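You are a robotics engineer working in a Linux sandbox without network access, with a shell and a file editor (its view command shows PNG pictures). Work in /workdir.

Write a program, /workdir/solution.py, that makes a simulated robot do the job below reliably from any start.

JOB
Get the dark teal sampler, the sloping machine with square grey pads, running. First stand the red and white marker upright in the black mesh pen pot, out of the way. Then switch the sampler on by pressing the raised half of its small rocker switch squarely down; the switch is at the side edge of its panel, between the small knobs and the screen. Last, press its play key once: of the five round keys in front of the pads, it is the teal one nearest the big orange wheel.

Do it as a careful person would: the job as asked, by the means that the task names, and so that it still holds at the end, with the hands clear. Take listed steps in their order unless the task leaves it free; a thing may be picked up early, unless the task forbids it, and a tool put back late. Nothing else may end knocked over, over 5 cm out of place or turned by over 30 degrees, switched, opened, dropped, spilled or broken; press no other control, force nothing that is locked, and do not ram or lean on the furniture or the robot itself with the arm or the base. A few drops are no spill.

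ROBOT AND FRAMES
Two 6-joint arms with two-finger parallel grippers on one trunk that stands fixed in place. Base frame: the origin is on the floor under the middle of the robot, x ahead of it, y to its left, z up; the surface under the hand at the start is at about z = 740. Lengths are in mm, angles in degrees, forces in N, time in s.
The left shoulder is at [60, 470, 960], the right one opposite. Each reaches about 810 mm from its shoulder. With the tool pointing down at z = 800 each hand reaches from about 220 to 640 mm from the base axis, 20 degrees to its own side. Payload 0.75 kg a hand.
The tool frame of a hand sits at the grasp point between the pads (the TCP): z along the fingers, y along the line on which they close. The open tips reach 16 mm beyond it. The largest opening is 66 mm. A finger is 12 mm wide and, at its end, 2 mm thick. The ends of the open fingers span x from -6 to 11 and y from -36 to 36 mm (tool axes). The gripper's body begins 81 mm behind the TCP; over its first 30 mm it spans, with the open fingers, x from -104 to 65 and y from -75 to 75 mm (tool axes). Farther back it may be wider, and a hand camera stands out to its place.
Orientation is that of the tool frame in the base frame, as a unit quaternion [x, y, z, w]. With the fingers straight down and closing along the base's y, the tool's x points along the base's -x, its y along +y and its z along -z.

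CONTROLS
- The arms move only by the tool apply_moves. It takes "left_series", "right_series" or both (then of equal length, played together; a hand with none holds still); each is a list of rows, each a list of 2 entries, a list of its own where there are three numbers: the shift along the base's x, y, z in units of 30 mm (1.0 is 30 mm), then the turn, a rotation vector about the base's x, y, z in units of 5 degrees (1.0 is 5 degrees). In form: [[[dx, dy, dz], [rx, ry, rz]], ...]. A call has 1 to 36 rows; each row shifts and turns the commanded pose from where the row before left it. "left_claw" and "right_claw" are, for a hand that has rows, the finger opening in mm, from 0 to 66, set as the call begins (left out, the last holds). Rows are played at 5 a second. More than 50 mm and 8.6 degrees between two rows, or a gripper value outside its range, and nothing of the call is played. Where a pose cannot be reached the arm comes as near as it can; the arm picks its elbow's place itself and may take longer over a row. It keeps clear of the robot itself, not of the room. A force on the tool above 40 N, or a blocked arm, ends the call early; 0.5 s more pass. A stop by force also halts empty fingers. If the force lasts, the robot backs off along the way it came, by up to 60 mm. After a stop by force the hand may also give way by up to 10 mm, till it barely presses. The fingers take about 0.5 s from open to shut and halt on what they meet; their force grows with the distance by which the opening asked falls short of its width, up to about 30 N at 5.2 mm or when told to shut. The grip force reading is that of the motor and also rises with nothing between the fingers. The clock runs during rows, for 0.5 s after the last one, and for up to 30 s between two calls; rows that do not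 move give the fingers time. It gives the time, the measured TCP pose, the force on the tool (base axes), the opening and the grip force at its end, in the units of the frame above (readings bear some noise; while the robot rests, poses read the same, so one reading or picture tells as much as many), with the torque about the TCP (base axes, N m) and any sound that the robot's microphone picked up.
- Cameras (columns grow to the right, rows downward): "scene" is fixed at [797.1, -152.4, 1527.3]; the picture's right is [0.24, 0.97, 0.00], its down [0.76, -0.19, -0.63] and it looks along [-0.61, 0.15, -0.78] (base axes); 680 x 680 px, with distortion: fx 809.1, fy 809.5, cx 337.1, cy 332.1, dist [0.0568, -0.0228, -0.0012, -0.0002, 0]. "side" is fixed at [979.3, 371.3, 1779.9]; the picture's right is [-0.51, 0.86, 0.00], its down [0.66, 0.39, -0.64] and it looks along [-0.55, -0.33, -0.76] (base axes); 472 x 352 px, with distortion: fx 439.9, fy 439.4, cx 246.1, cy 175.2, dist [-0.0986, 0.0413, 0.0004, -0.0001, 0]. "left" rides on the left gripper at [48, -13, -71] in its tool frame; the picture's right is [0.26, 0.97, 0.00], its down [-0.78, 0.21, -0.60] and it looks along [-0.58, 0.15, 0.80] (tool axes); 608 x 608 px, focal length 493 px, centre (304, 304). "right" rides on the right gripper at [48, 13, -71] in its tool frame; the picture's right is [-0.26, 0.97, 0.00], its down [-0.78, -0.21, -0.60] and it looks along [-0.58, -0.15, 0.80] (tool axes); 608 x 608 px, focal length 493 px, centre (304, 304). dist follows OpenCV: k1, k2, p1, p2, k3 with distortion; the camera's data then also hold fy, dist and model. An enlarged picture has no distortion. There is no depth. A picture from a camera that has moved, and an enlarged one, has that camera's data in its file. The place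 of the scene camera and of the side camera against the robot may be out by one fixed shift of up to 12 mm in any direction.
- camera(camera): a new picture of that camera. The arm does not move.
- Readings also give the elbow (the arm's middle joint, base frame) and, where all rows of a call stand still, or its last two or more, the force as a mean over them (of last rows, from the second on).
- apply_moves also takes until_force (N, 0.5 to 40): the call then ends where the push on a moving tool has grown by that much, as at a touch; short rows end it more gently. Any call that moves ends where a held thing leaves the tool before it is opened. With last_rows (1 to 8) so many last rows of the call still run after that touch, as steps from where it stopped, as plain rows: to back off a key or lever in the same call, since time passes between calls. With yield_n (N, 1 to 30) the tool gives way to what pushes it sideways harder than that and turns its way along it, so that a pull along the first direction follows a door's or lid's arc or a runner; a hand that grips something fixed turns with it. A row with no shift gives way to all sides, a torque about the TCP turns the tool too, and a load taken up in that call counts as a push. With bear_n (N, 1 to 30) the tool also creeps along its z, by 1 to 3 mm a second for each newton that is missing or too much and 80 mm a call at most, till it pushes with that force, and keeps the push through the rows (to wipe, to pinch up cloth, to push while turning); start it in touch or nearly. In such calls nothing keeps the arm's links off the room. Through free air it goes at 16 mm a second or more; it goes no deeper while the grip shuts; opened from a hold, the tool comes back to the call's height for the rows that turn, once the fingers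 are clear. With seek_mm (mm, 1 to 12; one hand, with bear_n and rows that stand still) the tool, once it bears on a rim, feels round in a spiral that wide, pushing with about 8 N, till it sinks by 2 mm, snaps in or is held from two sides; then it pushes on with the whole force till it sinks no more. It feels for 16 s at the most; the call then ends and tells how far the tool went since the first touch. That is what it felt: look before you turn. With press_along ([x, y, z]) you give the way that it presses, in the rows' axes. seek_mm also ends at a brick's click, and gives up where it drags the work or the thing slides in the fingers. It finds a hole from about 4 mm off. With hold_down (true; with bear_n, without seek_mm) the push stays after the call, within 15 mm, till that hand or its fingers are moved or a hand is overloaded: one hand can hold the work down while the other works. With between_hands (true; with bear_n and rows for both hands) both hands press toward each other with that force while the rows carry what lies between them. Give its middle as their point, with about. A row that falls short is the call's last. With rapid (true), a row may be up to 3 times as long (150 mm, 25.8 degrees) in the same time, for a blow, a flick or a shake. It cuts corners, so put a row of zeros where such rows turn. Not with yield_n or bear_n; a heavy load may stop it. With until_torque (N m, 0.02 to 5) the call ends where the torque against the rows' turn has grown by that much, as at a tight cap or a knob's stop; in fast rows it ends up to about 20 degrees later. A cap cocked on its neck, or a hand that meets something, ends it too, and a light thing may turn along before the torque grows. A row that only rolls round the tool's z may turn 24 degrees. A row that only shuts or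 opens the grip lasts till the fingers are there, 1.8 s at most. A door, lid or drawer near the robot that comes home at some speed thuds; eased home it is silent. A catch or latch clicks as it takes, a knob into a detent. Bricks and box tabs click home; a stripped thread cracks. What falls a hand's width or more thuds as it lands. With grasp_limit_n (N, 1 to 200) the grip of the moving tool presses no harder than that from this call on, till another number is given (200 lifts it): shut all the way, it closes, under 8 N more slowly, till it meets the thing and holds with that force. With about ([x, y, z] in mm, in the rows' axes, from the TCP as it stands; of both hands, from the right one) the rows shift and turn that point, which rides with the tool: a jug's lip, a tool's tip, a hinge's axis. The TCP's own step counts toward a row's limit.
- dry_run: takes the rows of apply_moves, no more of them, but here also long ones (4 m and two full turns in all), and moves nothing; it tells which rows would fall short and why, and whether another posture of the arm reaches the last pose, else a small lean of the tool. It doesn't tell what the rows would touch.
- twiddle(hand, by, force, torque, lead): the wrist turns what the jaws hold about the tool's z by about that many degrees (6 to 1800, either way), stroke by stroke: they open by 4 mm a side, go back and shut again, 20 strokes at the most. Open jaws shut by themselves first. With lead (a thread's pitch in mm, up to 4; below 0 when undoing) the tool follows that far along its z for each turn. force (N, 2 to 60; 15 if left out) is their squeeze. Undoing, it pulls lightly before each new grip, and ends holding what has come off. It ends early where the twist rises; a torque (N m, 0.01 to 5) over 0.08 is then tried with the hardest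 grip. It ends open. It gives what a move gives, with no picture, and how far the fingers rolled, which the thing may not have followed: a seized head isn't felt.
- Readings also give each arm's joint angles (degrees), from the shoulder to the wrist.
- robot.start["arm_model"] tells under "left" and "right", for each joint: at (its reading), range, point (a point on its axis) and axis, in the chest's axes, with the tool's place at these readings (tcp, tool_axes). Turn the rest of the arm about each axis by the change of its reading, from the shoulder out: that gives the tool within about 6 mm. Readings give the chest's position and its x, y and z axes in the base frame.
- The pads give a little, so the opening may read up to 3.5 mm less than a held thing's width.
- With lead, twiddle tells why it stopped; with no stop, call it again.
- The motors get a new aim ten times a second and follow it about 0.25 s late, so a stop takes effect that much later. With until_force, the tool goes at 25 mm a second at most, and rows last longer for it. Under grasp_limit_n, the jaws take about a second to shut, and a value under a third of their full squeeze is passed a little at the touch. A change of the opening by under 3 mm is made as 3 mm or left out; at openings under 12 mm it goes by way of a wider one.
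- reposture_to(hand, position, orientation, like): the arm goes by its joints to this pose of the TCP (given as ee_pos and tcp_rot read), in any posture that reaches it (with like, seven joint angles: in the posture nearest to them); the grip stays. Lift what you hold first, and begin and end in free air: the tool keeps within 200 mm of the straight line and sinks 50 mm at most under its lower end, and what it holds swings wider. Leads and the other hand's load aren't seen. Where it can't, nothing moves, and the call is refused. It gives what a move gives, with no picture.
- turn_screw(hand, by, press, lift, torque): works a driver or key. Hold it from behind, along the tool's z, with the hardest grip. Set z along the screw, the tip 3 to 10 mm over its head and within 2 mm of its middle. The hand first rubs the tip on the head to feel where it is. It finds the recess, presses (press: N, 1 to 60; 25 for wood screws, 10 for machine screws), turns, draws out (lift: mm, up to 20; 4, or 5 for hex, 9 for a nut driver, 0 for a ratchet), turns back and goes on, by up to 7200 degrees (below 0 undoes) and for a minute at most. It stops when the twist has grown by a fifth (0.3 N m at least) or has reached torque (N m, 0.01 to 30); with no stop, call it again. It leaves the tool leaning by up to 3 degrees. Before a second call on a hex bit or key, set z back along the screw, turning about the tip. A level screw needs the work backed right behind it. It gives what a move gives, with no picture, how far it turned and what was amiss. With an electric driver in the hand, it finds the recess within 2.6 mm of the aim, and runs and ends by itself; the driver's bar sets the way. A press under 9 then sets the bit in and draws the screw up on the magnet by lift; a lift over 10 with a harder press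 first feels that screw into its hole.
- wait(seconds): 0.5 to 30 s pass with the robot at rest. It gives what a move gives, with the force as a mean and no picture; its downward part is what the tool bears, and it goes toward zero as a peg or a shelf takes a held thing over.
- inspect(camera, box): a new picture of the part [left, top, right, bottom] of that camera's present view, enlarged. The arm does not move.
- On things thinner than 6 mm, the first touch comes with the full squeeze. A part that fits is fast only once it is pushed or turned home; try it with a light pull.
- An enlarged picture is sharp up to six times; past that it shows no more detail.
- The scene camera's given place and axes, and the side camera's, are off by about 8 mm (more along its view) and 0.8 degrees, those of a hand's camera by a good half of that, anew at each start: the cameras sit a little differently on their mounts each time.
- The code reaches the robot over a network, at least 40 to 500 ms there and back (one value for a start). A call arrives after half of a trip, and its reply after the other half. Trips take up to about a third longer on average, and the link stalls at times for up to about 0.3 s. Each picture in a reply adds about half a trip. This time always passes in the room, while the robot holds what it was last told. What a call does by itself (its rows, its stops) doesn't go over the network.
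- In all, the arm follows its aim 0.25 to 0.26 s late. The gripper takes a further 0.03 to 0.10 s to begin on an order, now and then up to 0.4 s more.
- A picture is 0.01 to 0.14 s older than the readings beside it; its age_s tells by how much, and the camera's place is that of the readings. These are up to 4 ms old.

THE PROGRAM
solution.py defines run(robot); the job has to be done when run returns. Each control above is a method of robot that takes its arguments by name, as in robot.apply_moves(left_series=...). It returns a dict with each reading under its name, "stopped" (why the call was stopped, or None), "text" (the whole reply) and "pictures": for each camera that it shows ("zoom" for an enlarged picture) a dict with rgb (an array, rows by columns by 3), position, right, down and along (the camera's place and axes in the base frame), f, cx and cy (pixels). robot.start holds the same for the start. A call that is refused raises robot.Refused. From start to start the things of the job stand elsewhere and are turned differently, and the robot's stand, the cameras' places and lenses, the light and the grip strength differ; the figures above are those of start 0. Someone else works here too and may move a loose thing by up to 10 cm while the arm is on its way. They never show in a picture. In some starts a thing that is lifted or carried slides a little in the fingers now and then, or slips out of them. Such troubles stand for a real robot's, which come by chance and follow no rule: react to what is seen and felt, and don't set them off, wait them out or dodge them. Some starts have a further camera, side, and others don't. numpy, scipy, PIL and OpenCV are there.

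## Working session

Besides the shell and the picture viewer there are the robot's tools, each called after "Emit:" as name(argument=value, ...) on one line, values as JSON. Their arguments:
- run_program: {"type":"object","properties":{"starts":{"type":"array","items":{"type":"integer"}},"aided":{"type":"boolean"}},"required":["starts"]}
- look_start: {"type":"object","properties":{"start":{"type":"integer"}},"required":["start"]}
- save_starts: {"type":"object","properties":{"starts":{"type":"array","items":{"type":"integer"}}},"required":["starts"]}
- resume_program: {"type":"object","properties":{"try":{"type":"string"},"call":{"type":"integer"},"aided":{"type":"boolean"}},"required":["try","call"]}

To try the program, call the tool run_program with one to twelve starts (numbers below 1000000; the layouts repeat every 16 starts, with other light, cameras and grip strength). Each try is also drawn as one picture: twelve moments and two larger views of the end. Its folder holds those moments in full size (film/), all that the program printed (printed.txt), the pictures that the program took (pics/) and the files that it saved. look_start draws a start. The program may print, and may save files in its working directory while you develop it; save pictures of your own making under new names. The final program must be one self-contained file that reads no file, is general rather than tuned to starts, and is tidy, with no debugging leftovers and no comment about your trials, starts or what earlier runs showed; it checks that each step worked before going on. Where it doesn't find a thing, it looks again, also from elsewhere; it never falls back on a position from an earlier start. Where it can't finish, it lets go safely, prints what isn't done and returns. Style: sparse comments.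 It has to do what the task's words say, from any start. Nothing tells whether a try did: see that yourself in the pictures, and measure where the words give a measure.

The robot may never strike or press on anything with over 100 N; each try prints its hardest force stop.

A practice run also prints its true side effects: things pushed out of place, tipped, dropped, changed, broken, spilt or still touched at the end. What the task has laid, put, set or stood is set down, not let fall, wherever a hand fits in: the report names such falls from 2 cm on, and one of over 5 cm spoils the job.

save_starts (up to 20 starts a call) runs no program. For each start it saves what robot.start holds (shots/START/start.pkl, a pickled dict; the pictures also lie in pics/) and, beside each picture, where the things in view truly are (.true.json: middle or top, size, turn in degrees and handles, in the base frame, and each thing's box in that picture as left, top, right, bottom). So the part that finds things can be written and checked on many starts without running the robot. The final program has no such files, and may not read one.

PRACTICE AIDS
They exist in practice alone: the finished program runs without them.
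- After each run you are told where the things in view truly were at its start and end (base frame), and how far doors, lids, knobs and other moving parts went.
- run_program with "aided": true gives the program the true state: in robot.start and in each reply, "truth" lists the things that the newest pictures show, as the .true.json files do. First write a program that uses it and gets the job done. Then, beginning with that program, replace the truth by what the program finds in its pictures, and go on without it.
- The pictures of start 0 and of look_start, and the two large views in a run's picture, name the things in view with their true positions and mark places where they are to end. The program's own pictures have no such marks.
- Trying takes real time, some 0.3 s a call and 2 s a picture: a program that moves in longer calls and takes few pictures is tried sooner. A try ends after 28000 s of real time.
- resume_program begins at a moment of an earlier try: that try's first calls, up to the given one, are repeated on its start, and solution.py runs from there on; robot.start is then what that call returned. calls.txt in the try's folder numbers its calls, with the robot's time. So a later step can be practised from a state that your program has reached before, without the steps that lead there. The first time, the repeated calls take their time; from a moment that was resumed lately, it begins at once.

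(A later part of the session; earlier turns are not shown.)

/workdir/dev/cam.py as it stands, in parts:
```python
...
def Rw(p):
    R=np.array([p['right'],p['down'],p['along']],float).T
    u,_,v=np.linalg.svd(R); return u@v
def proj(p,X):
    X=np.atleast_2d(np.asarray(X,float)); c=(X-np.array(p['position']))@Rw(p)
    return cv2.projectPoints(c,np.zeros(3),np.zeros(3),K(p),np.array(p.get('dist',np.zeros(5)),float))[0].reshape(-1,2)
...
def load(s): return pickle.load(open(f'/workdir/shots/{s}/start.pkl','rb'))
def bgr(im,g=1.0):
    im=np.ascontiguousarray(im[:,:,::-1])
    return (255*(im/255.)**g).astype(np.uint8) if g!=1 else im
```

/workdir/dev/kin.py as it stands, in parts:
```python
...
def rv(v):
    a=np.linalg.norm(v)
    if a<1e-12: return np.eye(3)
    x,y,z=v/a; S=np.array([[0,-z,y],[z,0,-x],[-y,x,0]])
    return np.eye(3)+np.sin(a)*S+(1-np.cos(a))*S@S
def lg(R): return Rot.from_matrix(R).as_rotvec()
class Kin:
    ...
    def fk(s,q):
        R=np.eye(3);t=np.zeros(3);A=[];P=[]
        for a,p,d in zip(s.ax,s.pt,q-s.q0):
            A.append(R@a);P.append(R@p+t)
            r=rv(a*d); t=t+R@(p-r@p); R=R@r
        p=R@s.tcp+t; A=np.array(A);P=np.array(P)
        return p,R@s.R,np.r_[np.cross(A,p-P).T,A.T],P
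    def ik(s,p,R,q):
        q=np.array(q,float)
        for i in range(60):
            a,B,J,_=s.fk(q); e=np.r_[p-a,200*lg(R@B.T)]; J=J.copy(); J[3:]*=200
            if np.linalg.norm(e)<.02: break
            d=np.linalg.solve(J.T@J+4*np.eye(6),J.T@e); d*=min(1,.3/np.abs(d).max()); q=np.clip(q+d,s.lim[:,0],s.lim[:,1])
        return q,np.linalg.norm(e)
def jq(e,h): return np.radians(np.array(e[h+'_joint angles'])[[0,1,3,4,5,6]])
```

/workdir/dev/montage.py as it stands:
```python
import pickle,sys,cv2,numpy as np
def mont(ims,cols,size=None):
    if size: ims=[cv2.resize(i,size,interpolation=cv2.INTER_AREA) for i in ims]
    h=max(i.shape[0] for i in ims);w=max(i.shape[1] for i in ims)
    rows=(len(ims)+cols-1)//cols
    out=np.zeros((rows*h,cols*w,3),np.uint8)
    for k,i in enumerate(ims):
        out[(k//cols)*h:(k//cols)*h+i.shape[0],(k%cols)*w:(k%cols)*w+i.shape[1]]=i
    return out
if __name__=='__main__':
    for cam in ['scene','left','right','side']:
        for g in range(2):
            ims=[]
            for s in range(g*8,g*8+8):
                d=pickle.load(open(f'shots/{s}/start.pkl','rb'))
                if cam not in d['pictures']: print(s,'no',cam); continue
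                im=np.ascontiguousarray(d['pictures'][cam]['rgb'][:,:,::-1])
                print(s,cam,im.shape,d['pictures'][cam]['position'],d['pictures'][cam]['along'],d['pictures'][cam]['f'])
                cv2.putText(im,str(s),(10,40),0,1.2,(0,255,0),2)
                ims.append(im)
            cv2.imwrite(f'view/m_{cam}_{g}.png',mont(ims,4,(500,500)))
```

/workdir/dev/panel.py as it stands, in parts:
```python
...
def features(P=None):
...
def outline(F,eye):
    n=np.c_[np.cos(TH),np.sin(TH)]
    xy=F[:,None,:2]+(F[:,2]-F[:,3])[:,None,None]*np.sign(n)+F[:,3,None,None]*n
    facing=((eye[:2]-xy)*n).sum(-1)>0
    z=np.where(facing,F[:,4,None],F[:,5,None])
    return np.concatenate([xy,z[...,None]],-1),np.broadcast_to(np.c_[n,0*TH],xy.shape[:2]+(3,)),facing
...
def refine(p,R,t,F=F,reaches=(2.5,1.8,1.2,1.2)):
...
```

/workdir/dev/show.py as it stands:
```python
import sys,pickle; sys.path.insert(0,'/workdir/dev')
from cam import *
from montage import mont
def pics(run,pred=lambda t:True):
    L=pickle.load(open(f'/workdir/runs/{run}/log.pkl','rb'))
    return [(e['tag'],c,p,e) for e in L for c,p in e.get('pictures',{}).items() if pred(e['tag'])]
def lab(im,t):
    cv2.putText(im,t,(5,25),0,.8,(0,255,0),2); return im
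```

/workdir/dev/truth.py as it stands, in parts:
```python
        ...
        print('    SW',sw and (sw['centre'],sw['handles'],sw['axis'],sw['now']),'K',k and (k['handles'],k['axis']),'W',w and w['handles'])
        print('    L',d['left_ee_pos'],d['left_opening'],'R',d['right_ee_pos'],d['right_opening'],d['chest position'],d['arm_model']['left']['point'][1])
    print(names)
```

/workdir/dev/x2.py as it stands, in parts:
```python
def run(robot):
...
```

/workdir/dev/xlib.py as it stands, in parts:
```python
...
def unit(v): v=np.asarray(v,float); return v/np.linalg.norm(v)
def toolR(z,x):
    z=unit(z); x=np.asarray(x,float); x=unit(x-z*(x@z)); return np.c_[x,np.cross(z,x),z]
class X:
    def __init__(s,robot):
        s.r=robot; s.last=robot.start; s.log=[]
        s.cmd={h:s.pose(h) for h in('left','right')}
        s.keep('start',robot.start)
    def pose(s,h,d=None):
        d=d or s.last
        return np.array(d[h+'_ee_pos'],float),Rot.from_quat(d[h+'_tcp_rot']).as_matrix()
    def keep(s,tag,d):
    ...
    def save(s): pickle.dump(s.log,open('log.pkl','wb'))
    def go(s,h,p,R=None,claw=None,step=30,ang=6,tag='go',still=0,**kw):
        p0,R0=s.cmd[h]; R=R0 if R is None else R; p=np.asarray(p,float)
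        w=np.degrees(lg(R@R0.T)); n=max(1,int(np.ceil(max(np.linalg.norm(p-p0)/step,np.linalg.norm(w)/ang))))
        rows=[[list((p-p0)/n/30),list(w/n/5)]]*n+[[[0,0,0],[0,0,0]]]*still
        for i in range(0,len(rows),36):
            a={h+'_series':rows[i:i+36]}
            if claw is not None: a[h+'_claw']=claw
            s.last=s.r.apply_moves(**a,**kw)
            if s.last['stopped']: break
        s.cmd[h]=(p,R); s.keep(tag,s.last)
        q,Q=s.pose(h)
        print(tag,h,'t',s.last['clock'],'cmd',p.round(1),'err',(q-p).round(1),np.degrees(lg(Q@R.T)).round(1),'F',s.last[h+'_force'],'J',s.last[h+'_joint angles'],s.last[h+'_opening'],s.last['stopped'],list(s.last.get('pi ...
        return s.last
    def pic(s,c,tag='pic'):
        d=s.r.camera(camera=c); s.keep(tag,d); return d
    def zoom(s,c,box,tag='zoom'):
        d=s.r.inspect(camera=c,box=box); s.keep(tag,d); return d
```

```bash
cd /workdir; cat > dev/ba.py <<'E'
import sys,time; sys.path.insert(0,'/workdir/dev')
from show import *
from panel import *
np.set_printoptions(suppress=True,linewidth=200,precision=2)
fits=pickle.load(open('/tmp/fits.pkl','rb'))
P=dict(wu=-141,wv=0,wr=5.6,wb=0,wt=3.5,tr=5.6,tt=3.5,ru=5,rv=0,rr=5.6,rb=0,rt=3.5,ku=-140,kv=0,kr=9,kb=0,kt=5.5,pu0=0,pu1=0,pu2=0,pv=0,ph=17,pr=9,pb=1,pt=7,nu=0,nv=0,nr=7,nt=21,ou=-123,ov=-17,ot=16,tb=0);P['or']=16.5
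keys=list(P); P0=dict(P)
poses=[(f[5][0],f[5][1]) for f in fits]
for it in range(6):
    F=features(P); dF=[(features({**P,k:P[k]+.01})) for k in keys]
    H=np.zeros((len(keys),)*2); b=np.zeros(len(keys)); meds=[]
    for i,f in enumerate(fits):
        p=f[3]; r=refine(p,*poses[i],F=F,reaches=(1.8,1.2) if it<3 else (1.2,1.0))
        if not r: continue
        R,t,idx,uv,n,med=r; poses[i]=(R,t); meds.append(med)
        eye=-R.T@t; X=outline(F,eye)[0].reshape(-1,3)[idx]
        c=X@R.T+t; r=((c[:,:2]/c[:,2:]*p['f']+[p['cx'],p['cy']]-uv)*n).sum(1)
        dc=np.c_[n,-(n*c[:,:2]).sum(1)/c[:,2]]*p['f']/c[:,2:]; J=np.c_[np.cross(c,dc),dc]
        Jm=np.stack([np.clip((outline(d,eye)[0].reshape(-1,3)[idx]-X)/.01,-2,2) for d in dF],-1)
        Jm=np.einsum('ni,ij,njk->nk',dc,R,Jm); w=1/(1+(r/.6)**2)
        A=J.T@(J*w[:,None]);B=J.T@(Jm*w[:,None])
        H+=Jm.T@(Jm*w[:,None])-B.T@np.linalg.solve(A,B); b+=Jm.T@(w*r)-B.T@np.linalg.solve(A,J.T@(w*r))
    lam=20; x=np.array([P[k]-P0[k] for k in keys])
    d=-np.linalg.solve(H+lam*np.eye(len(keys)),b+lam*x)
    for k,v in zip(keys,d): P[k]+=v*1.3
    print(it,np.mean(meds))
print({k:round(float(v),2) for k,v in P.items()})
pickle.dump((P,poses),open('/tmp/ba.pkl','wb'))
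E
python3 dev/ba.py
```

```text
0 0.5178276353077037
1 0.25059656446673834
2 0.2333653680661771
3 0.22648837186586482
4 0.22434520012988043
5 0.22447299561011297
{'wu': -140.99, 'wv': -0.03, 'wr': 5.84, 'wb': 0.38, 'wt': 3.29, 'tr': 5.64, 'tt': 3.29, 'ru': 5.01, 'rv': 0.06, 'rr': 5.54, 'rb': 0.57, 'rt': 3.41, 'ku': -139.98, 'kv': -0.06, 'kr': 8.75, 'kb': 0.29, 'kt': 5.34, 'pu0': -0.01, 'pu1': 0.03, 'pu2': -0.0, 'pv': -0.05, 'ph': 16.44, 'pr': 8.72, 'pb': 0.29, 'pt': 6.01, 'nu': 0.18, 'nv': -0.11, 'nr': 6.64, 'nt': 20.75, 'ou': -122.89, 'ov': -16.96, 'ot': 16.89, 'tb': 0.49, 'or': 15.56}
```

```bash
cd /workdir; cat > dev/err.py <<'E'
import sys,time; sys.path.insert(0,'/workdir/dev')
from show import *
from panel import *
from kin import *
from scipy.optimize import least_squares
np.set_printoptions(suppress=True,linewidth=220,precision=2)
fits=pickle.load(open('/tmp/fits.pkl','rb')); P,poses=pickle.load(open('/tmp/ba.pkl','rb'))
Rp=rv(np.array([0,0,np.radians(25)]))@rv(np.array([0,-np.radians(5.7),0])); op=np.array([568,17,820])-2*Rp[:,2]
def data(run,h):
    D=[]
    for f,(R,t) in zip(fits,poses):
        if f[0]!=run or f[2]!=h: continue
        p,e=f[3],f[4]
        Rc=Rp@R.T; pc=op-Rc@t
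        Rt=Rot.from_quat(e[h+'_tcp_rot']).as_matrix(); pt=np.array(e[h+'_ee_pos'])
        Rm=Rt.T@Rw(p); pm=Rt.T@(p['position']-pt)
        D.append(dict(tag=f[1],Rc=Rc,pc=pc,Rt=Rt,pt=pt,Rm=Rm,pm=pm,q=jq(e,h),e=e,n=len(f[5][2])))
    return D
if __name__=='__main__':
  for run,h in(('005_start0','right'),('005_start16','left')):
    K_=Kin(load(int(run.split('start')[1])),h)
    for d in data(run,h):
        R=d['Rc']@d['Rm'].T; p=d['pc']-R@d['pm']; a,B,_,_=K_.fk(d['q'])
        print('%5s'%d['tag'],np.degrees(d['q']).round().astype(int),'dp',(p-d['pt']).round(1),'dR',np.degrees(lg(R@d['Rt'].T)).round(1),'tool',np.degrees(lg(d['Rt'].T@R)).round(1),'fk',(a-d['pt']).round(1))
  print(d['Rm'],d['pm'])
E
python3 dev/err.py
```

```text
start [52 19 67  0 95 52] dp [-1.8 -0.4 -3. ] dR [ 0.3 -0.4 -1.2] tool [-0.3 -0.4  1.2] fk [ 0.2  0.3 -0.2]
   r0 [ 62  28  73 -13  58  87] dp [-1.6  2.3 -1.8] dR [ 0.8  0.  -1. ] tool [-0.5 -0.1  1.2] fk [ 0.4 -0.2 -0.4]
   r1 [ 41  18  94  -9  26 152] dp [ 0.6  4.2 -0.2] dR [ 1.   0.3 -0.7] tool [-0.   0.5  1.2] fk [-0.4  0.1 -0.4]
   r2 [ 22  30  63   1  90 -40] dp [ 0.2 -1.6 -3.5] dR [-0.1 -0.5 -1.2] tool [ 0.4 -0.2  1.2] fk [-0.1  0.5 -0.7]
   r3 [  32   18   93  -30   39 -132] dp [ 2.9  2.2 -0.7] dR [ 1.1 -0.3 -0.6] tool [0.4 0.4 1.1] fk [-0.   0.3  0.3]
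  r4u [  32   17   92  -29   41 -133] dp [ 2.8  2.1 -1. ] dR [ 1.  -0.4 -0.6] tool [0.4 0.4 1.1] fk [-0.   0.5  0.2]
  r4d [  32   17   93  -30   39 -131] dp [ 2.9  2.2 -0.7] dR [ 1.1 -0.3 -0.6] tool [0.5 0.3 1.1] fk [-0.2  0.5 -0.6]
   r4 [ 37  39  58 -15  78 -49] dp [ 1.5 -0.9 -2.6] dR [ 0.4 -0.7 -1. ] tool [ 0.5 -0.2  1.2] fk [-0.2  0.  -0.7]
   r5 [34 40 52 16 77 52] dp [-1.8  1.5 -2.7] dR [ 0.1  0.1 -1.2] tool [-0.2 -0.3  1.2] fk [ 0.5 -0.   0.7]
   r6 [ 36  29  86  17  52 -17] dp [-0.8  0.5 -3.4] dR [ 0.1 -0.  -1.1] tool [ 0.3 -0.3  1.1] fk [0.  0.5 0.2]
   r7 [ 45  44  49  -7  82 -41] dp [ 0.8  0.  -2.3] dR [ 0.2 -0.5 -1.2] tool [ 0.4 -0.1  1.2] fk [ 0.   0.3 -0.4]
  r8u [ 45  44  47  -7  85 -41] dp [ 1.  -0.4 -2.1] dR [ 0.3 -0.4 -1.2] tool [ 0.4 -0.1  1.2] fk [-0.1  0.1  0.3]
  r8d [ 45  44  49  -7  82 -41] dp [ 0.8 -0.1 -2.4] dR [ 0.3 -0.4 -1.2] tool [ 0.4 -0.1  1.2] fk [-0.2  0.1 -0.2]
   r8 [49 40 63 -9 66 36] dp [-1.1  0.7 -2.5] dR [ 0.5 -0.3 -1.1] tool [-0.2 -0.4  1.2] fk [ 0.4  0.  -0.1]
   r9 [ 37  28  67 -14  92  -8] dp [-0.3 -1.9 -2.7] dR [ 0.1 -0.8 -1. ] tool [ 0.3 -0.4  1.2] fk [ 0.2  0.3 -0. ]
  r10 [32 47 44 15 71 97] dp [-1.1  3.2 -2.2] dR [ 0.3  0.2 -1.2] tool [-0.3  0.   1.2] fk [-0.   0.3 -0.2]
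  r11 [ 35  42  53  12  94 -29] dp [-0.9 -0.7 -3.2] dR [-0.4 -0.3 -1.2] tool [ 0.4 -0.1  1.3] fk [ 0.   0.2 -0. ]
 r12u [ 35  42  51  12  96 -29] dp [-0.5 -0.6 -2.9] dR [-0.4 -0.3 -1.2] tool [ 0.4 -0.1  1.3] fk [-0.2  0.1 -0.6]
 r12d [ 35  42  54  12  93 -30] dp [-1.  -0.5 -3.3] dR [-0.4 -0.3 -1.2] tool [ 0.4 -0.1  1.2] fk [-0.2  0.2 -0.4]
  r12 [27 32 76 18 68 15] dp [-2.1  0.6 -3.5] dR [-0.2 -0.  -1.2] tool [ 0.1 -0.4  1.1] fk [ 0.2 -0.1 -0.1]
  r13 [ 52  30  78 -15  61  37] dp [-0.8  0.7 -2.4] dR [ 0.6 -0.3 -1. ] tool [-0.2 -0.4  1.2] fk [0.3 0.  0.6]
  r14 [  24   46   46   11   84 -119] dp [ 1.2  0.9 -3.3] dR [-0.  -0.3 -1.3] tool [0.3 0.4 1.2] fk [ 0.2 -0.1  0.2]
  r15 [  41   42   51  -17   74 -142] dp [ 2.3  1.5 -1.5] dR [ 0.9 -0.5 -1. ] tool [0.4 0.5 1.3] fk [ 0.1 -0.   0.5]
 r16u [  41   42   50  -18   76 -143] dp [ 2.2  1.4 -1.5] dR [ 0.9 -0.5 -1. ] tool [0.4 0.5 1.3] fk [-0.4  0.5 -0.3]
 r16d [  41   42   53  -18   73 -142] dp [ 2.3  1.7 -1.5] dR [ 0.8 -0.5 -1. ] tool [0.3 0.5 1.2] fk [-0.2  0.1  0.1]
  r16 [  36   31   67    0   55 -142] dp [ 1.9  3.4 -0.6] dR [ 0.3 -0.2 -1. ] tool [-0.1  0.5  1. ] fk [-0.3  0.4 -0.2]
  r17 [  24   18   88  -10   40 -148] dp [ 3.1  1.9 -0.8] dR [ 0.9 -0.3 -0.7] tool [0.3 0.4 1.1] fk [-0.1 -0.1 -0.5]
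  r18 [ 19  35  63   9  79 -71] dp [ 0.5 -0.6 -3.9] dR [-0.1 -0.2 -1.2] tool [0.4 0.1 1.2] fk [-0.3  0.3  0.1]
  r19 [55 33 68 -6 52 99] dp [-1.3  3.1 -1.8] dR [ 0.7  0.1 -1. ] tool [-0.4  0.   1.2] fk [ 0.5 -0.2 -0.5]
 r20u [55 33 66 -6 55 99] dp [-1.2  2.8 -1.5] dR [ 0.7  0.1 -1. ] tool [-0.4  0.   1.2] fk [-0.5  0.  -0.5]
 r20d [55 33 67 -6 52 99] dp [-1.6  3.1 -1.6] dR [ 0.8  0.1 -1. ] tool [-0.4  0.1  1.2] fk [0.1 0.5 0.6]
  r20 [ 38  20  94  24  53 -13] dp [-1.2  1.  -3.1] dR [ 0.   0.1 -1.1] tool [ 0.2 -0.3  1.1] fk [ 0.3  0.  -0.5]
  r21 [  14   19   96   21   45 -113] dp [ 2.1  0.3 -2.9] dR [ 0.1 -0.  -1.1] tool [0.3 0.3 1. ] fk [-0.2  0.  -0.4]
   l0 [54 42 57 -2 58 36] dp [-1.7 -6.5  4.9] dR [ 1.5 -1.9 -2.6] tool [-1.  -0.7  3.3] fk [0.6 0.1 0.1]
   l1 [ 55  47  39  -9  53 144] dp [3.1 1.5 5.4] dR [ 2.  -2.4 -1.6] tool [ 1.  -0.8  3.2] fk [0.2 0.4 0.2]
   l2 [50 54 37 18 59 68] dp [ 2.4 -3.6  4.1] dR [ 1.4 -2.4 -2. ] tool [-0.6 -1.1  3.1] fk [-0.3  0.  -0.2]
   l3 [ 52  42  64 -15  59 -50] dp [-7.4 -1.8  2.5] dR [ 2.  -1.1 -2.7] tool [-0.6  1.2  3.3] fk [-0.1  0.2 -0.3]
  l4u [ 52  41  64 -15  61 -50] dp [-7.  -1.9  1.9] dR [ 2.  -1.2 -2.7] tool [-0.7  1.3  3.2] fk [0.3 0.5 0.4]
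  l4d [ 52  41  64 -16  59 -50] dp [-7.2 -2.   3. ] dR [ 2.  -1.3 -2.7] tool [-0.7  1.2  3.3] fk [-0.1 -0.   0.2]
   l4 [ 45  41  63  15  66 -15] dp [-4.1 -4.3  3.4] dR [ 1.2 -1.5 -2.8] tool [-1.3  0.7  3.1] fk [ 0.  -0.1  0.2]
   l5 [ 43  34  68  -4  64 -53] dp [-6.9 -2.4  2.8] dR [ 2.  -1.1 -2.7] tool [-0.6  1.4  3.1] fk [ 0.4 -0.  -0.2]
   l6 [  44   46   53   -3   44 -130] dp [-4.5  3.8 -0.8] dR [ 2.6 -1.8 -2.2] tool [1.1 0.7 3.6] fk [-0.4 -0.2  0.4]
   l7 [  41   39   58   -2   56 -101] dp [-6.5  1.9  0.4] dR [ 2.5 -1.4 -2.4] tool [0.7 1.3 3.4] fk [0.3 0.1 0.6]
  l8u [  41   39   56   -2   59 -101] dp [-6.6  2.1 -0. ] dR [ 2.5 -1.4 -2.3] tool [0.7 1.4 3.3] fk [ 0.1  0.3 -0.2]
  l8d [  41   39   58   -2   56 -101] dp [-6.4  2.   0.8] dR [ 2.5 -1.5 -2.3] tool [0.7 1.4 3.4] fk [ 0.4 -0.   0.7]
   l8 [55 36 71 -7 60 18] dp [-2.2 -6.8  4.4] dR [ 1.4 -1.4 -3. ] tool [-1.2 -0.3  3.4] fk [0.3 0.1 0.8]
   l9 [  48   33   72  -25   37 -101] dp [-5.8  1.9  0.1] dR [ 2.7 -1.7 -2.2] tool [0.4 0.8 3.8] fk [ 0.1 -0.1  0.8]
  l10 [ 55  54  24  -6 103 -12] dp [-4.2 -5.8  3.3] dR [ 1.2 -1.  -1.9] tool [-1.5  0.5  1.9] fk [0.3 0.2 0.7]
  l11 [ 38  52  41  15  78 -46] dp [-6.2 -2.4  2.7] dR [ 1.6 -1.4 -2.4] tool [-0.8  1.5  2.7] fk [-0.   0.3 -0.2]
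 l12u [ 38  52  38  15  80 -46] dp [-6.1 -2.4  2.5] dR [ 1.6 -1.4 -2.3] tool [-0.8  1.5  2.6] fk [ 0.2  0.1 -0.4]
 l12d [ 38  52  40  15  77 -46] dp [-6.4 -2.3  2.8] dR [ 1.6 -1.4 -2.4] tool [-0.8  1.5  2.7] fk [0.2 0.1 0.3]
  l12 [ 64  53  42 -24  63 126] dp [ 2.6 -3.1  8.5] dR [ 1.8 -2.1 -2.3] tool [ 1.  -1.1  3.3] fk [ 0.2  0.3 -0.2]
  l13 [ 43  51  43  11  68 -70] dp [-7.5  0.1  1.2] dR [ 1.8 -1.6 -2.4] tool [-0.1  1.7  2.9] fk [ 0.   0.3 -0.1]
  l14 [ 52  50  50  -6  70 -28] dp [-6.  -4.   2.6] dR [ 1.6 -1.3 -2.6] tool [-1.2  0.9  3. ] fk [ 0.1  0.1 -0.3]
  l15 [ 45  34  73   1  56 -57] dp [-7.5 -1.5  1.9] dR [ 1.9 -1.4 -2.8] tool [-0.4  1.4  3.4] fk [0.4 0.2 0.4]
 l16u [ 45  33  72   1  58 -58] dp [-7.3 -1.5  1.9] dR [ 1.9 -1.4 -2.7] tool [-0.4  1.4  3.3] fk [0.2 0.2 0. ]
 l16d [ 45  33  74   1  55 -58] dp [-7.5 -1.4  2.1] dR [ 1.9 -1.4 -2.8] tool [-0.4  1.4  3.4] fk [0.3 0.2 0.4]
  l16 [ 41  45  52  20  68 -17] dp [-4.5 -4.4  3.1] dR [ 1.4 -1.7 -2.5] tool [-1.2  0.8  2.9] fk [-0.   0.3 -0.4]
  l17 [ 45  37  72  -6  55 -32] dp [-6.2 -4.   2.7] dR [ 1.9 -1.2 -2.8] tool [-0.9  1.   3.3] fk [-0.2  0.1  0.3]
[[ 0.25 -0.77 -0.58]
 [ 0.97  0.2   0.15]
 [ 0.   -0.6   0.8 ]] [ 48.08 -13.34 -70.9 ]
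```

```bash
cd /workdir; cat > dev/err2.py <<'E'
from err import *
for run in('005_start0','005_start16'):
  for h in('right','left'):
    K_=Kin(load(int(run.split('start')[1])),h); D=data(run,h)
    def res(x,flex):
        r=[]
        Rq=rv(np.radians(x[12:15])); 
        for d in D:
            q=K_.ik(d['pt'],d['Rt'],d['q'])[0] if 'qq' not in d else d['qq']; d['qq']=q
            a,B,J,Pp=K_.fk(q)
            # gravity torque, gripper ~0.7 kg 110 mm behind tcp, forearm 0.6, upper arm 0.8
            tau=np.zeros(6)
            for m,c,n in((.8,a-B[:,2]*120,6),(.6,(Pp[2]+Pp[4])/2,3),(.8,(Pp[1]+Pp[2])/2,2)):
                tau[:n]+=(J[3:,:n].T*np.cross(c-Pp[:n],[0,0,-9.8e-3*m])).sum(1)
            a,B,_,_=K_.fk(q+np.radians(x[:6]+flex*np.r_[0,x[18:22],0]*tau))
            Rc=B@rv(np.radians(x[6:9]))@d['Rm']; pc=a+B@(d['pm']+x[9:12])
            r+=[pc-(op+Rq@(d['pc']-op)+x[15:18]),np.degrees(lg(Rc@(Rq@d['Rc']).T))*4]
        return np.r_[np.concatenate(r),x[:6]/10,x[6:12]/10,x[12:15]*2,x[15:18],x[18:]/10]
    for flex in(0,1):
        s=least_squares(res,np.zeros(22),args=(flex,),loss='soft_l1'); r=s.fun[:-22].reshape(-1,6)
        print(run,h,'dq',s.x[:6],'mount',s.x[6:12],'panel',s.x[12:18],'flex',s.x[18:],'rms',np.sqrt((r**2).mean(0)))
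E
cd dev; python3 err2.py
```

```text
005_start0 right dq [ 0.22 -0.11  0.04 -0.33 -0.35  0.59] mount [0.07 0.05 0.79 1.27 0.05 3.54] panel [-0.14 -0.11  0.08  0.48  0.4  -0.07] flex [0. 0. 0. 0.] rms [0.26 0.4  0.25 0.4  0.22 0.12]
005_start0 right dq [ 0.22 -0.16  0.21 -0.33 -0.36  0.58] mount [0.06 0.06 0.8  1.26 0.06 3.7 ] panel [-0.14 -0.09  0.08  0.39  0.33 -0.19] flex [ 0.   -0.04  0.3   0.09] rms [0.26 0.39 0.24 0.37 0.2  0.15]
005_start0 left dq [ 0.65  0.04 -0.06 -1.93 -0.01 -0.67] mount [-0.08  0.02  1.2  -7.67  1.75 11.37] panel [-0.15 -0.1  -0.11 -0.17  0.16  0.04] flex [0. 0. 0. 0.] rms [3.82 8.09 0.27 0.23 0.18 0.13]
005_start0 left dq [ 0.64  0.11  0.68 -1.92 -0.09 -0.72] mount [-0.08  0.02  1.14 -7.7   1.69 11.26] panel [-0.16 -0.09 -0.1  -0.14  0.13 -0.  ] flex [-0.   -0.23  0.02  0.42] rms [3.81 8.09 0.24 0.23 0.17 0.13]
005_start16 right dq [ 0.23 -0.18  0.15 -0.31 -0.4   0.6 ] mount [-0.44  0.51  1.31 -1.91 -2.64 -4.17] panel [-0.09 -0.17  0.03  0.5   0.45 -0.09] flex [0. 0. 0. 0.] rms [0.3  0.51 0.3  0.49 0.29 0.13]
005_start16 right dq [ 0.23 -0.25  0.63 -0.3  -0.41  0.61] mount [-0.45  0.52  1.29 -1.93 -2.65 -3.97] panel [-0.08 -0.14  0.02  0.39  0.36 -0.26] flex [ 0.01 -0.14  0.43  0.2 ] rms [0.31 0.5  0.28 0.45 0.25 0.14]
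005_start16 left dq [ 0.61 -0.07  0.08 -1.85 -0.04  0.4 ] mount [ 0.23  0.01  2.25 -1.92 -3.72 -2.83] panel [-0.2  -0.12 -0.14  0.05  0.01 -0.01] flex [0. 0. 0. 0.] rms [0.22 0.16 0.29 0.14 0.16 0.16]
005_start16 left dq [ 0.61 -0.04  0.02 -1.85 -0.08  0.38] mount [ 0.24  0.02  2.23 -1.9  -3.73 -2.75] panel [-0.2  -0.12 -0.14  0.06  0.   -0.04] flex [-0.    0.02  0.04  0.15] rms [0.23 0.16 0.29 0.13 0.15 0.16]
```

```bash
cd /workdir; sed -i "s/^        print(tag,h,'t'/        if VERB: print(tag,h,'t'/; s/^class X:/VERB=0\nclass X:/" dev/xlib.py; cat > dev/x3.py <<'E'
def run(robot):
    x=X(robot)
    D=toolR([0,0,-1],[-1,0,0])
    x.go('left',[330,400,1100],D)
    x.go('right',[330,-200,1000],D)
    Rl=toolR([-.3,0,-1],[-1,0,0])
    x.go('right',[290,-200,900],Rl)
    for cl in (66,50,35,20,8,0,66):
        x.go('right',[290,-200,900],Rl,claw=cl,still=4); x.pic('right','rclaw%d'%cl)
    x.go('right',[330,-100,1000],D)
    c=np.array([350,-100,1080.])
    def shots(tag):
        for cam in('scene','side'):
            p=robot.start['pictures'][cam]; P,R=x.pose('right'); d=P-R[:,2]*70-p['position']
            z=d@p['along']; u=p['cx']+p['f']*(d@p['right'])/z; v=p['cy']+p['f']*(d@p['down'])/z; r=p['f']*150/z
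            H,W=p['rgb'].shape[:2]
            x.zoom(cam,[int(max(0,u-r)),int(max(0,v-r)),int(min(W,u+r)),int(min(H,v+r))],tag)
    sc=robot.start['pictures']['scene']['position']
    P=np.array([380,-130,1030.]); v=unit(sc-P)
    z=unit(np.array([0,0,-1.])-v*(-v[2])); 
    for k,(zz,xx) in enumerate([(z,-v),(z,np.cross(z,v)),(z,-np.cross(z,v))]):
        x.go('right',P,toolR(z,-v),claw=66); x.go('right',P,toolR(zz,xx),still=1); shots('g%d'%k)
        x.go('right',P,toolR(zz,xx),claw=0,still=3); shots('gc%d'%k)
    x.go('right',P,toolR(z,-v),claw=66)
    x.go('right',[330,-300,1050],D)
    x.go('left',[300,100,1000],D); x.go('left',[300,0,900],Rl)
    for cl in (66,50,35,20,8,0,66):
        x.go('left',[300,0,900],Rl,claw=cl,still=4); x.pic('left','lclaw%d'%cl)
    x.save()
E
cat dev/xlib.py dev/kin.py dev/x3.py > solution.py
cd dev; cat > lag.py <<'E'
from err import *
import matplotlib
E
python3 -c "import matplotlib" ; python3 - <<'E'
from err import *
for run,h in(('005_start0','right'),('005_start16','left')):
    L=pickle.load(open(f'/workdir/runs/{run}/log.pkl','rb')); K_=Kin(L[0],h); prev=None; rows=[]
    for e in L:
        if e['tag']!='v': continue
        q=jq(e,h); qc,er=K_.ik(*e['cmd'][h],q)
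        if prev is not None and np.abs(qc-prev[0]).max()>.05:
            p0,R0=prev[1]; p1,R1=e['cmd'][h]
            qb,_=K_.ik(p1+(p0-p1)*.15,rv(lg(R0@R1.T)*.15)@R1,qc)
            rows.append(np.r_[np.degrees(qc-q),np.degrees(qc-qb),np.degrees(q)])
        prev=(qc,e['cmd'][h])
    A=np.array(rows)
    for j in range(6):
        for s in(1,-1):
            m=A[:,6+j]*s>.4
            print(h,'J',j,s,A[m,j][:14])
E
```

```text
right J 0 1 [ 0.55  0.52  0.29 -0.25  0.48  0.25  0.03 -0.35  0.77  0.68  0.59  0.  ]
right J 0 -1 [-0.8  -0.41  0.36  0.34 -0.11  0.06 -0.29 -0.42  0.44  0.27  0.36  0.41]
right J 1 1 [-0.18 -0.52  1.54 -1.14 -0.16  0.82  0.33  0.57]
right J 1 -1 [-1.86 -1.18 -2.25 -1.79 -1.55 -1.2  -1.71 -2.2  -0.8  -3.8  -3.05 -2.24 -0.93 -0.7 ]
right J 2 1 [ 1.3   1.94  2.58  0.39  0.56  2.44 -0.63  1.39 -0.82  1.28  1.07 -0.61  4.66  4.24]
right J 2 -1 [ 1.04  1.61 -1.58  3.03  1.42 -1.03  0.41  0.26 -0.13  0.35]
right J 3 1 [-1.37  0.15 -1.    1.42 -0.25 -0.04  0.54 -1.25 -0.99  0.1 ]
right J 3 -1 [ 3.37 -1.36 -1.51 -0.59 -1.35 -1.29 -0.71 -0.46 -0.04  1.56  0.09]
right J 4 1 [-1.74 -2.2  -0.83  0.55 -4.05 -3.04 -0.19 -0.48 -2.3  -1.27 -0.27 -0.38 -0.73]
right J 4 -1 [-2.4  -3.99 -4.01 -0.14 -1.43 -2.75  0.26 -0.03 -1.87 -0.07 -5.28 -5.02 -4.88 -4.91]
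right J 5 1 [-3.12  2.48  2.06  0.26  1.14 -0.27  0.51  1.16  1.36 -0.65  1.95  1.45  1.44  0.81]
right J 5 -1 [ 0.37  1.99  0.9   1.09  1.05 -0.01 -0.36  1.39  0.17  0.64  1.19  0.34  0.77]
left J 0 1 [ 0.29 -0.27  0.55  0.37 -0.49  0.26  0.1 ]
left J 0 -1 [-0.4   0.11  0.25 -0.08  0.16 -0.26 -0.02  0.03 -0.08  0.01 -0.16]
left J 1 1 [ 1.2   0.06  1.9  -0.09  1.73  0.97 -0.31 -0.52  0.66]
left J 1 -1 [-2.12 -1.26 -2.08 -2.66 -2.42 -2.47 -1.93 -1.94 -1.71 -1.5  -1.6 ]
left J 2 1 [ 0.44 -0.88  0.48  1.4   2.23 -1.19  1.3  -0.31  1.04 -0.06]
left J 2 -1 [-2.3  -0.21 -3.99  0.35 -3.64 -2.46 -2.7  -0.21  0.29 -0.08 -1.9 ]
left J 3 1 [ 0.84 -0.83 -0.63 -1.12 -0.63 -2.37 -0.79 -0.88 -1.29 -0.79]
left J 3 -1 [-0.14  1.53 -1.93 -1.56  0.97 -1.09 -1.46 -1.4 ]
left J 4 1 [-1.48  1.74 -2.28  1.6   0.79 -0.93 -1.33  0.08  0.67  0.25  0.56  0.41  0.21]
left J 4 -1 [-1.35 -1.66  0.06 -1.15 -2.82 -3.13 -3.05  0.28 -0.5  -1.54 -1.43 -0.48]
left J 5 1 [-1.2   1.16  1.47  0.8   0.35 -0.51  0.86  0.57  1.22  0.53  0.44  0.15]
left J 5 -1 [-0.34  1.54  0.87  0.59  2.23  0.25  0.51  0.97  0.78]Traceback (most recent call last):
  File "<string>", line 1, in <module>
    import matplotlib
ModuleNotFoundError: No module named 'matplotlib'
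```

Emit:
run_program(starts=[0], aided=true)

```text
start 0: the program ran to its end; ended at 82 s after 57 calls; force stops 0; side effects: none; picture: runs/006_start0/film.png
truly, at the start (base frame, mm): marker pen middle [245.0, 64.0, 749.0], turned -83.0 degrees; pen pot top [332.0, 196.0, 744.0], turned 130.0 degrees; sampler power switch middle [568.0, 17.0, 822.0], turned to -12.0 degrees (shut -12.0, open 12.0); sampler play key middle [514.0, -196.0, 807.0], slid to -0.0 (shut 0.0, open 2.0); sampler tempo wheel middle [464.0, -50.0, 814.0], turned to 90.0 degrees (shut 0.0, open 270.0); pen pot middle [332.0, 196.0, 789.0], turned 130.0 degrees; sampler bar key middle [466.0, -96.0, 806.0], slid to -0.0 (shut 0.0, open 2.0); sampler step key middle [475.0, -116.0, 806.0], slid to -0.0 (shut 0.0, open 2.0); sampler tap key middle [485.0, -135.0, 806.0], slid to -0.0 (shut 0.0, open 2.0); sampler loop key middle [490.0, -85.0, 808.0], slid to -0.0 (shut 0.0, open 2.0); sampler song key middle [499.0, -105.0, 808.0], slid to -0.0 (shut 0.0, open 2.0); sampler undo key middle [494.0, -155.0, 806.0], slid to -0.0 (shut 0.0, open 2.0); sampler trim key middle [508.0, -125.0, 808.0], slid to -0.0 (shut 0.0, open 2.0); sampler load key middle [517.0, -144.0, 808.0], slid to -0.0 (shut 0.0, open 2.0); sampler record gain knob middle [513.0, -8.0, 823.0], turned to 135.0 degrees (shut 0.0, open 270.0); sampler volume knob middle [529.0, -42.0, 823.0], turned to 135.0 degrees (shut 0.0, open 270.0)
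truly, at the end (base frame, mm): marker pen middle [245.0, 64.0, 749.0], turned -83.0 degrees; pen pot top [332.0, 196.0, 744.0], turned 130.0 degrees; sampler power switch middle [568.0, 17.0, 822.0], turned to -12.0 degrees (shut -12.0, open 12.0); sampler play key middle [514.0, -196.0, 807.0], slid to -0.0 (shut 0.0, open 2.0); sampler tempo wheel middle [464.0, -50.0, 814.0], turned to 90.0 degrees (shut 0.0, open 270.0); sampler bar key middle [466.0, -96.0, 806.0], slid to -0.0 (shut 0.0, open 2.0); sampler record gain knob middle [513.0, -8.0, 823.0], turned to 135.0 degrees (shut 0.0, open 270.0); sampler loop key middle [490.0, -85.0, 808.0], slid to -0.0 (shut 0.0, open 2.0); pen pot middle [332.0, 196.0, 789.0], turned 130.0 degrees; sampler step key middle [475.0, -116.0, 806.0], slid to -0.0 (shut 0.0, open 2.0); sampler song key middle [499.0, -105.0, 808.0], slid to -0.0 (shut 0.0, open 2.0); sampler volume knob middle [529.0, -42.0, 823.0], turned to 135.0 degrees (shut 0.0, open 270.0); sampler tap key middle [485.0, -135.0, 806.0], slid to -0.0 (shut 0.0, open 2.0); sampler trim key middle [508.0, -125.0, 808.0], slid to -0.0 (shut 0.0, open 2.0); sampler attack slider middle [538.0, -77.0, 820.0], slid to 8.0 (shut 0.0, open 50.0); sampler undo key middle [494.0, -155.0, 806.0], slid to -0.0 (shut 0.0, open 2.0)
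truly, parts that move: sampler power switch turns from -12 (shut) to 12 (open) degrees: -12 at the start, -12 to -12 on the way, -12 at the end; sampler play key slides from 0 (shut) to 2 (open) mm: -0 at the start, -0 to -0 on the way, -0 at the end; sampler tempo wheel turns from 0 (shut) to 270 (open) degrees: 90 at the start, 90 to 90 on the way, 90 at the end; sampler bar key slides from 0 (shut) to 2 (open) mm: -0 at the start, -0 to -0 on the way, -0 at the end; sampler step key slides from 0 (shut) to 2 (open) mm: -0 at the start, -0 to -0 on the way, -0 at the end; sampler tap key slides from 0 (shut) to 2 (open) mm: -0 at the start, -0 to -0 on the way, -0 at the end; sampler loop key slides from 0 (shut) to 2 (open) mm: -0 at the start, -0 to -0 on the way, -0 at the end; sampler song key slides from 0 (shut) to 2 (open) mm: -0 at the start, -0 to -0 on the way, -0 at the end
```

```bash
cd /workdir; python3 - <<'E'
import sys; sys.path.insert(0,'dev')
from show import *
from kin import *
P=[x for x in pics('006_start0',lambda t:t.startswith('g'))]
ims=[]
for k,(t,c,p,e) in enumerate(P):
    if k%2 or t in('gc2','gc1'): continue
    R=Rot.from_quat(e['right_tcp_rot']).as_matrix(); o=np.array(e['right_ee_pos'])
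    # resample onto the tool plane facing the camera
    v=R.T@(p['position']-o); ax=1 if abs(v[0])>abs(v[1]) else 0
    s=2.2; a=np.arange(-130,130,1/s); z=np.arange(-240,40,1/s); Z,A=np.meshgrid(z,a,indexing='ij')
    Xt=np.zeros(Z.shape+(3,)); Xt[...,2]=Z; Xt[...,ax]=A
    uv=proj(p,Xt.reshape(-1,3)@R.T+o).reshape(Z.shape+(2,)).astype(np.float32)
    im=bgr(cv2.remap(p['rgb'],uv[...,0],uv[...,1],cv2.INTER_LINEAR),.45)
    for zz in range(-240,40,20): y=int((zz+240)*s); cv2.line(im,(0,y),(10,y),(0,255,0)); cv2.putText(im,str(zz),(12,y+4),0,.35,(0,255,0))
    for aa in range(-120,130,20): x=int((aa+130)*s); cv2.line(im,(x,im.shape[0]-10),(x,im.shape[0]),(0,255,0)); cv2.putText(im,str(aa),(x-12,im.shape[0]-13),0,.35,(0,255,0))
    ims.append(lab(im,'  '+t+' '+'xy'[ax]+str((v/np.linalg.norm(v)).round(2))))
cv2.imwrite('view/a.png',mont(ims,2))
E
```

```text
(no output)
```

View /workdir/view/a.png

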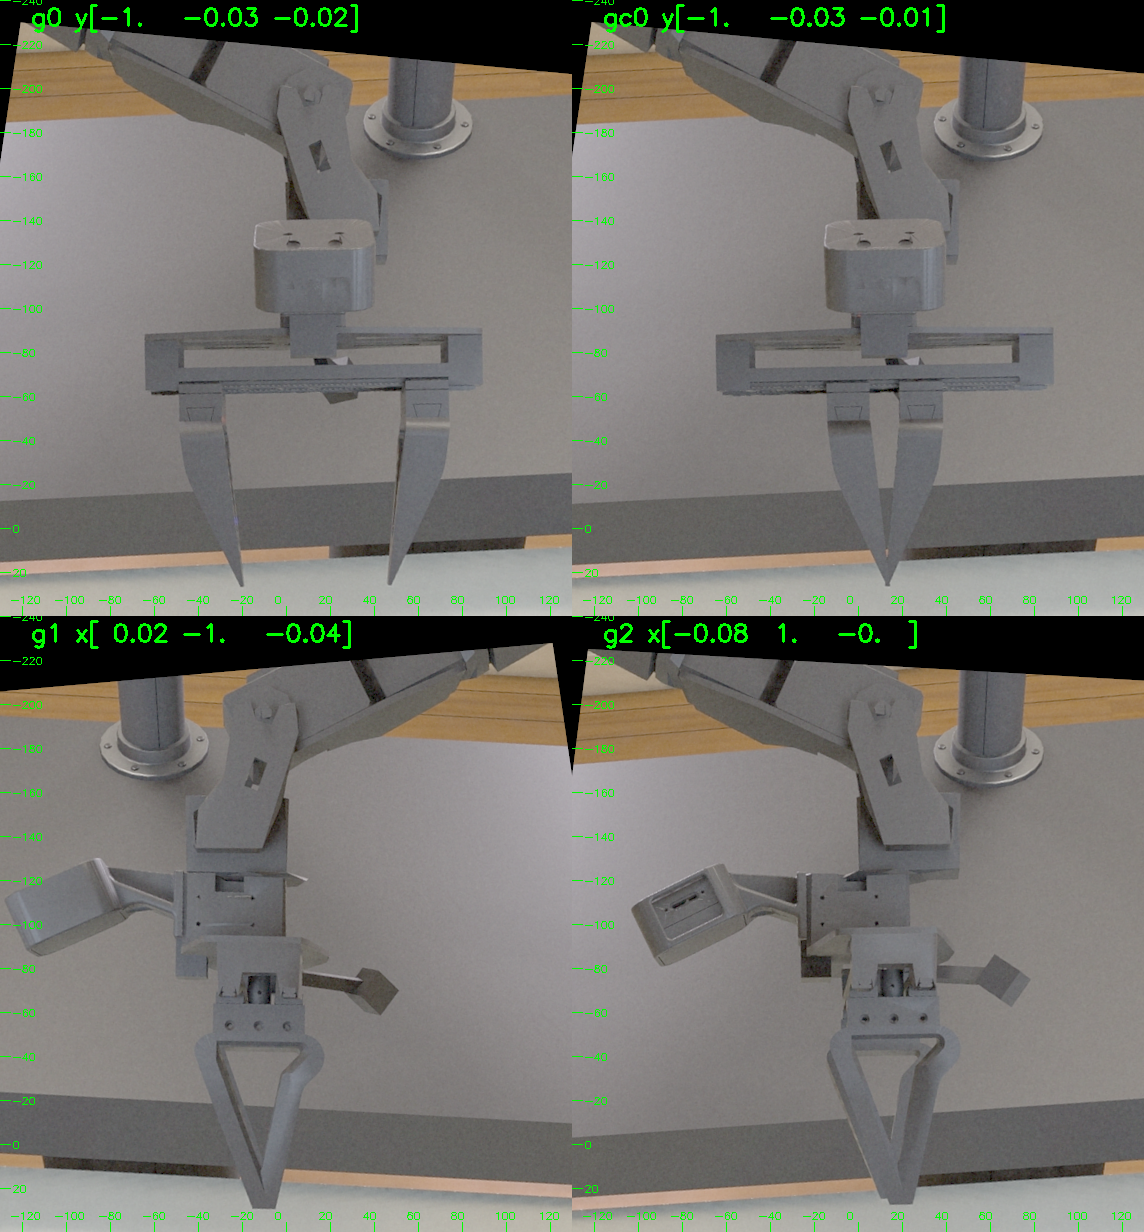

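```bash
cd /workdir; cat > dev/x4.py <<'E'
def run(robot):
    x=X(robot)
    D=toolR([0,0,-1],[-1,0,0])
    x.go('left',[330,400,1100],D)
    K=Kin(robot.start,'right'); h='right'
    out=unit([508,487,0]); t=np.radians(36); R=toolR(out*np.sin(t)-[0,0,np.cos(t)],-out)
    x.go(h,[450,-100,1000],R,claw=0); x.go(h,[540,-10,930],R)
    print(robot.dry_run(right_series=[[[1,0,0],[0,0,0]],[[10,0,0],[0,0,0]]])['text'])
    q0,_=K.ik(*x.cmd[h],jq(x.last,h)); 
    sg=np.array([1,-1,1,1,1,1])
    for a in list(np.arange(.5,4.1,.5))+list(np.arange(3.5,-3.1,-.5))+[-3,-3,-3,0,2,0,.3,.6,.9,1.2,1.5,1.8,2.1]:
        q=q0+np.radians(a)*sg; p,Rr,_,_=K.fk(q); x.go(h,p,Rr,tag='sw')
        qq,_=K.ik(*x.pose(h),q)
        print('%5.1f'%a,np.degrees((qq-q0)*sg).round(2),np.degrees((q-qq)).round(2))
    x.last=robot.wait(seconds=5); print(np.degrees((K.ik(*x.pose(h),q)[0]-q0)*sg).round(2))
    x.go(h,[380,-200,950],D); x.go(h,[330,-200,800],D)
    for k in range(2):
        d=x.go(h,[330,-200,720],D,step=5,until_force=8,tag='touch'); print(d['stopped'],'|',[l for l in d['text'].split('\n') if not l.startswith(('left','chest'))], x.pose(h)[0], 'truth' in d)
        d=x.go(h,x.cmd[h][0],D,tag='still'); print(x.pose(h)[0],d['right_force'])
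        for i in range(3):
            d=x.go(h,x.cmd[h][0]+[0,0,10],D,tag='up'); print(x.pose(h)[0],d['right_force'])
        x.cmd[h]=(np.array([330,-200,x.pose(h)[0][2]]),D)
    d=robot.reposture_to(hand=h,position=[330,-200,900],orientation=[0,1,0,0]); print(d['clock'],d['right_ee_pos'],d['right_tcp_rot'],d['text'][:200])
    x.save()
E
cat dev/xlib.py dev/kin.py dev/x4.py > solution.py
```

```text
(no output)
```

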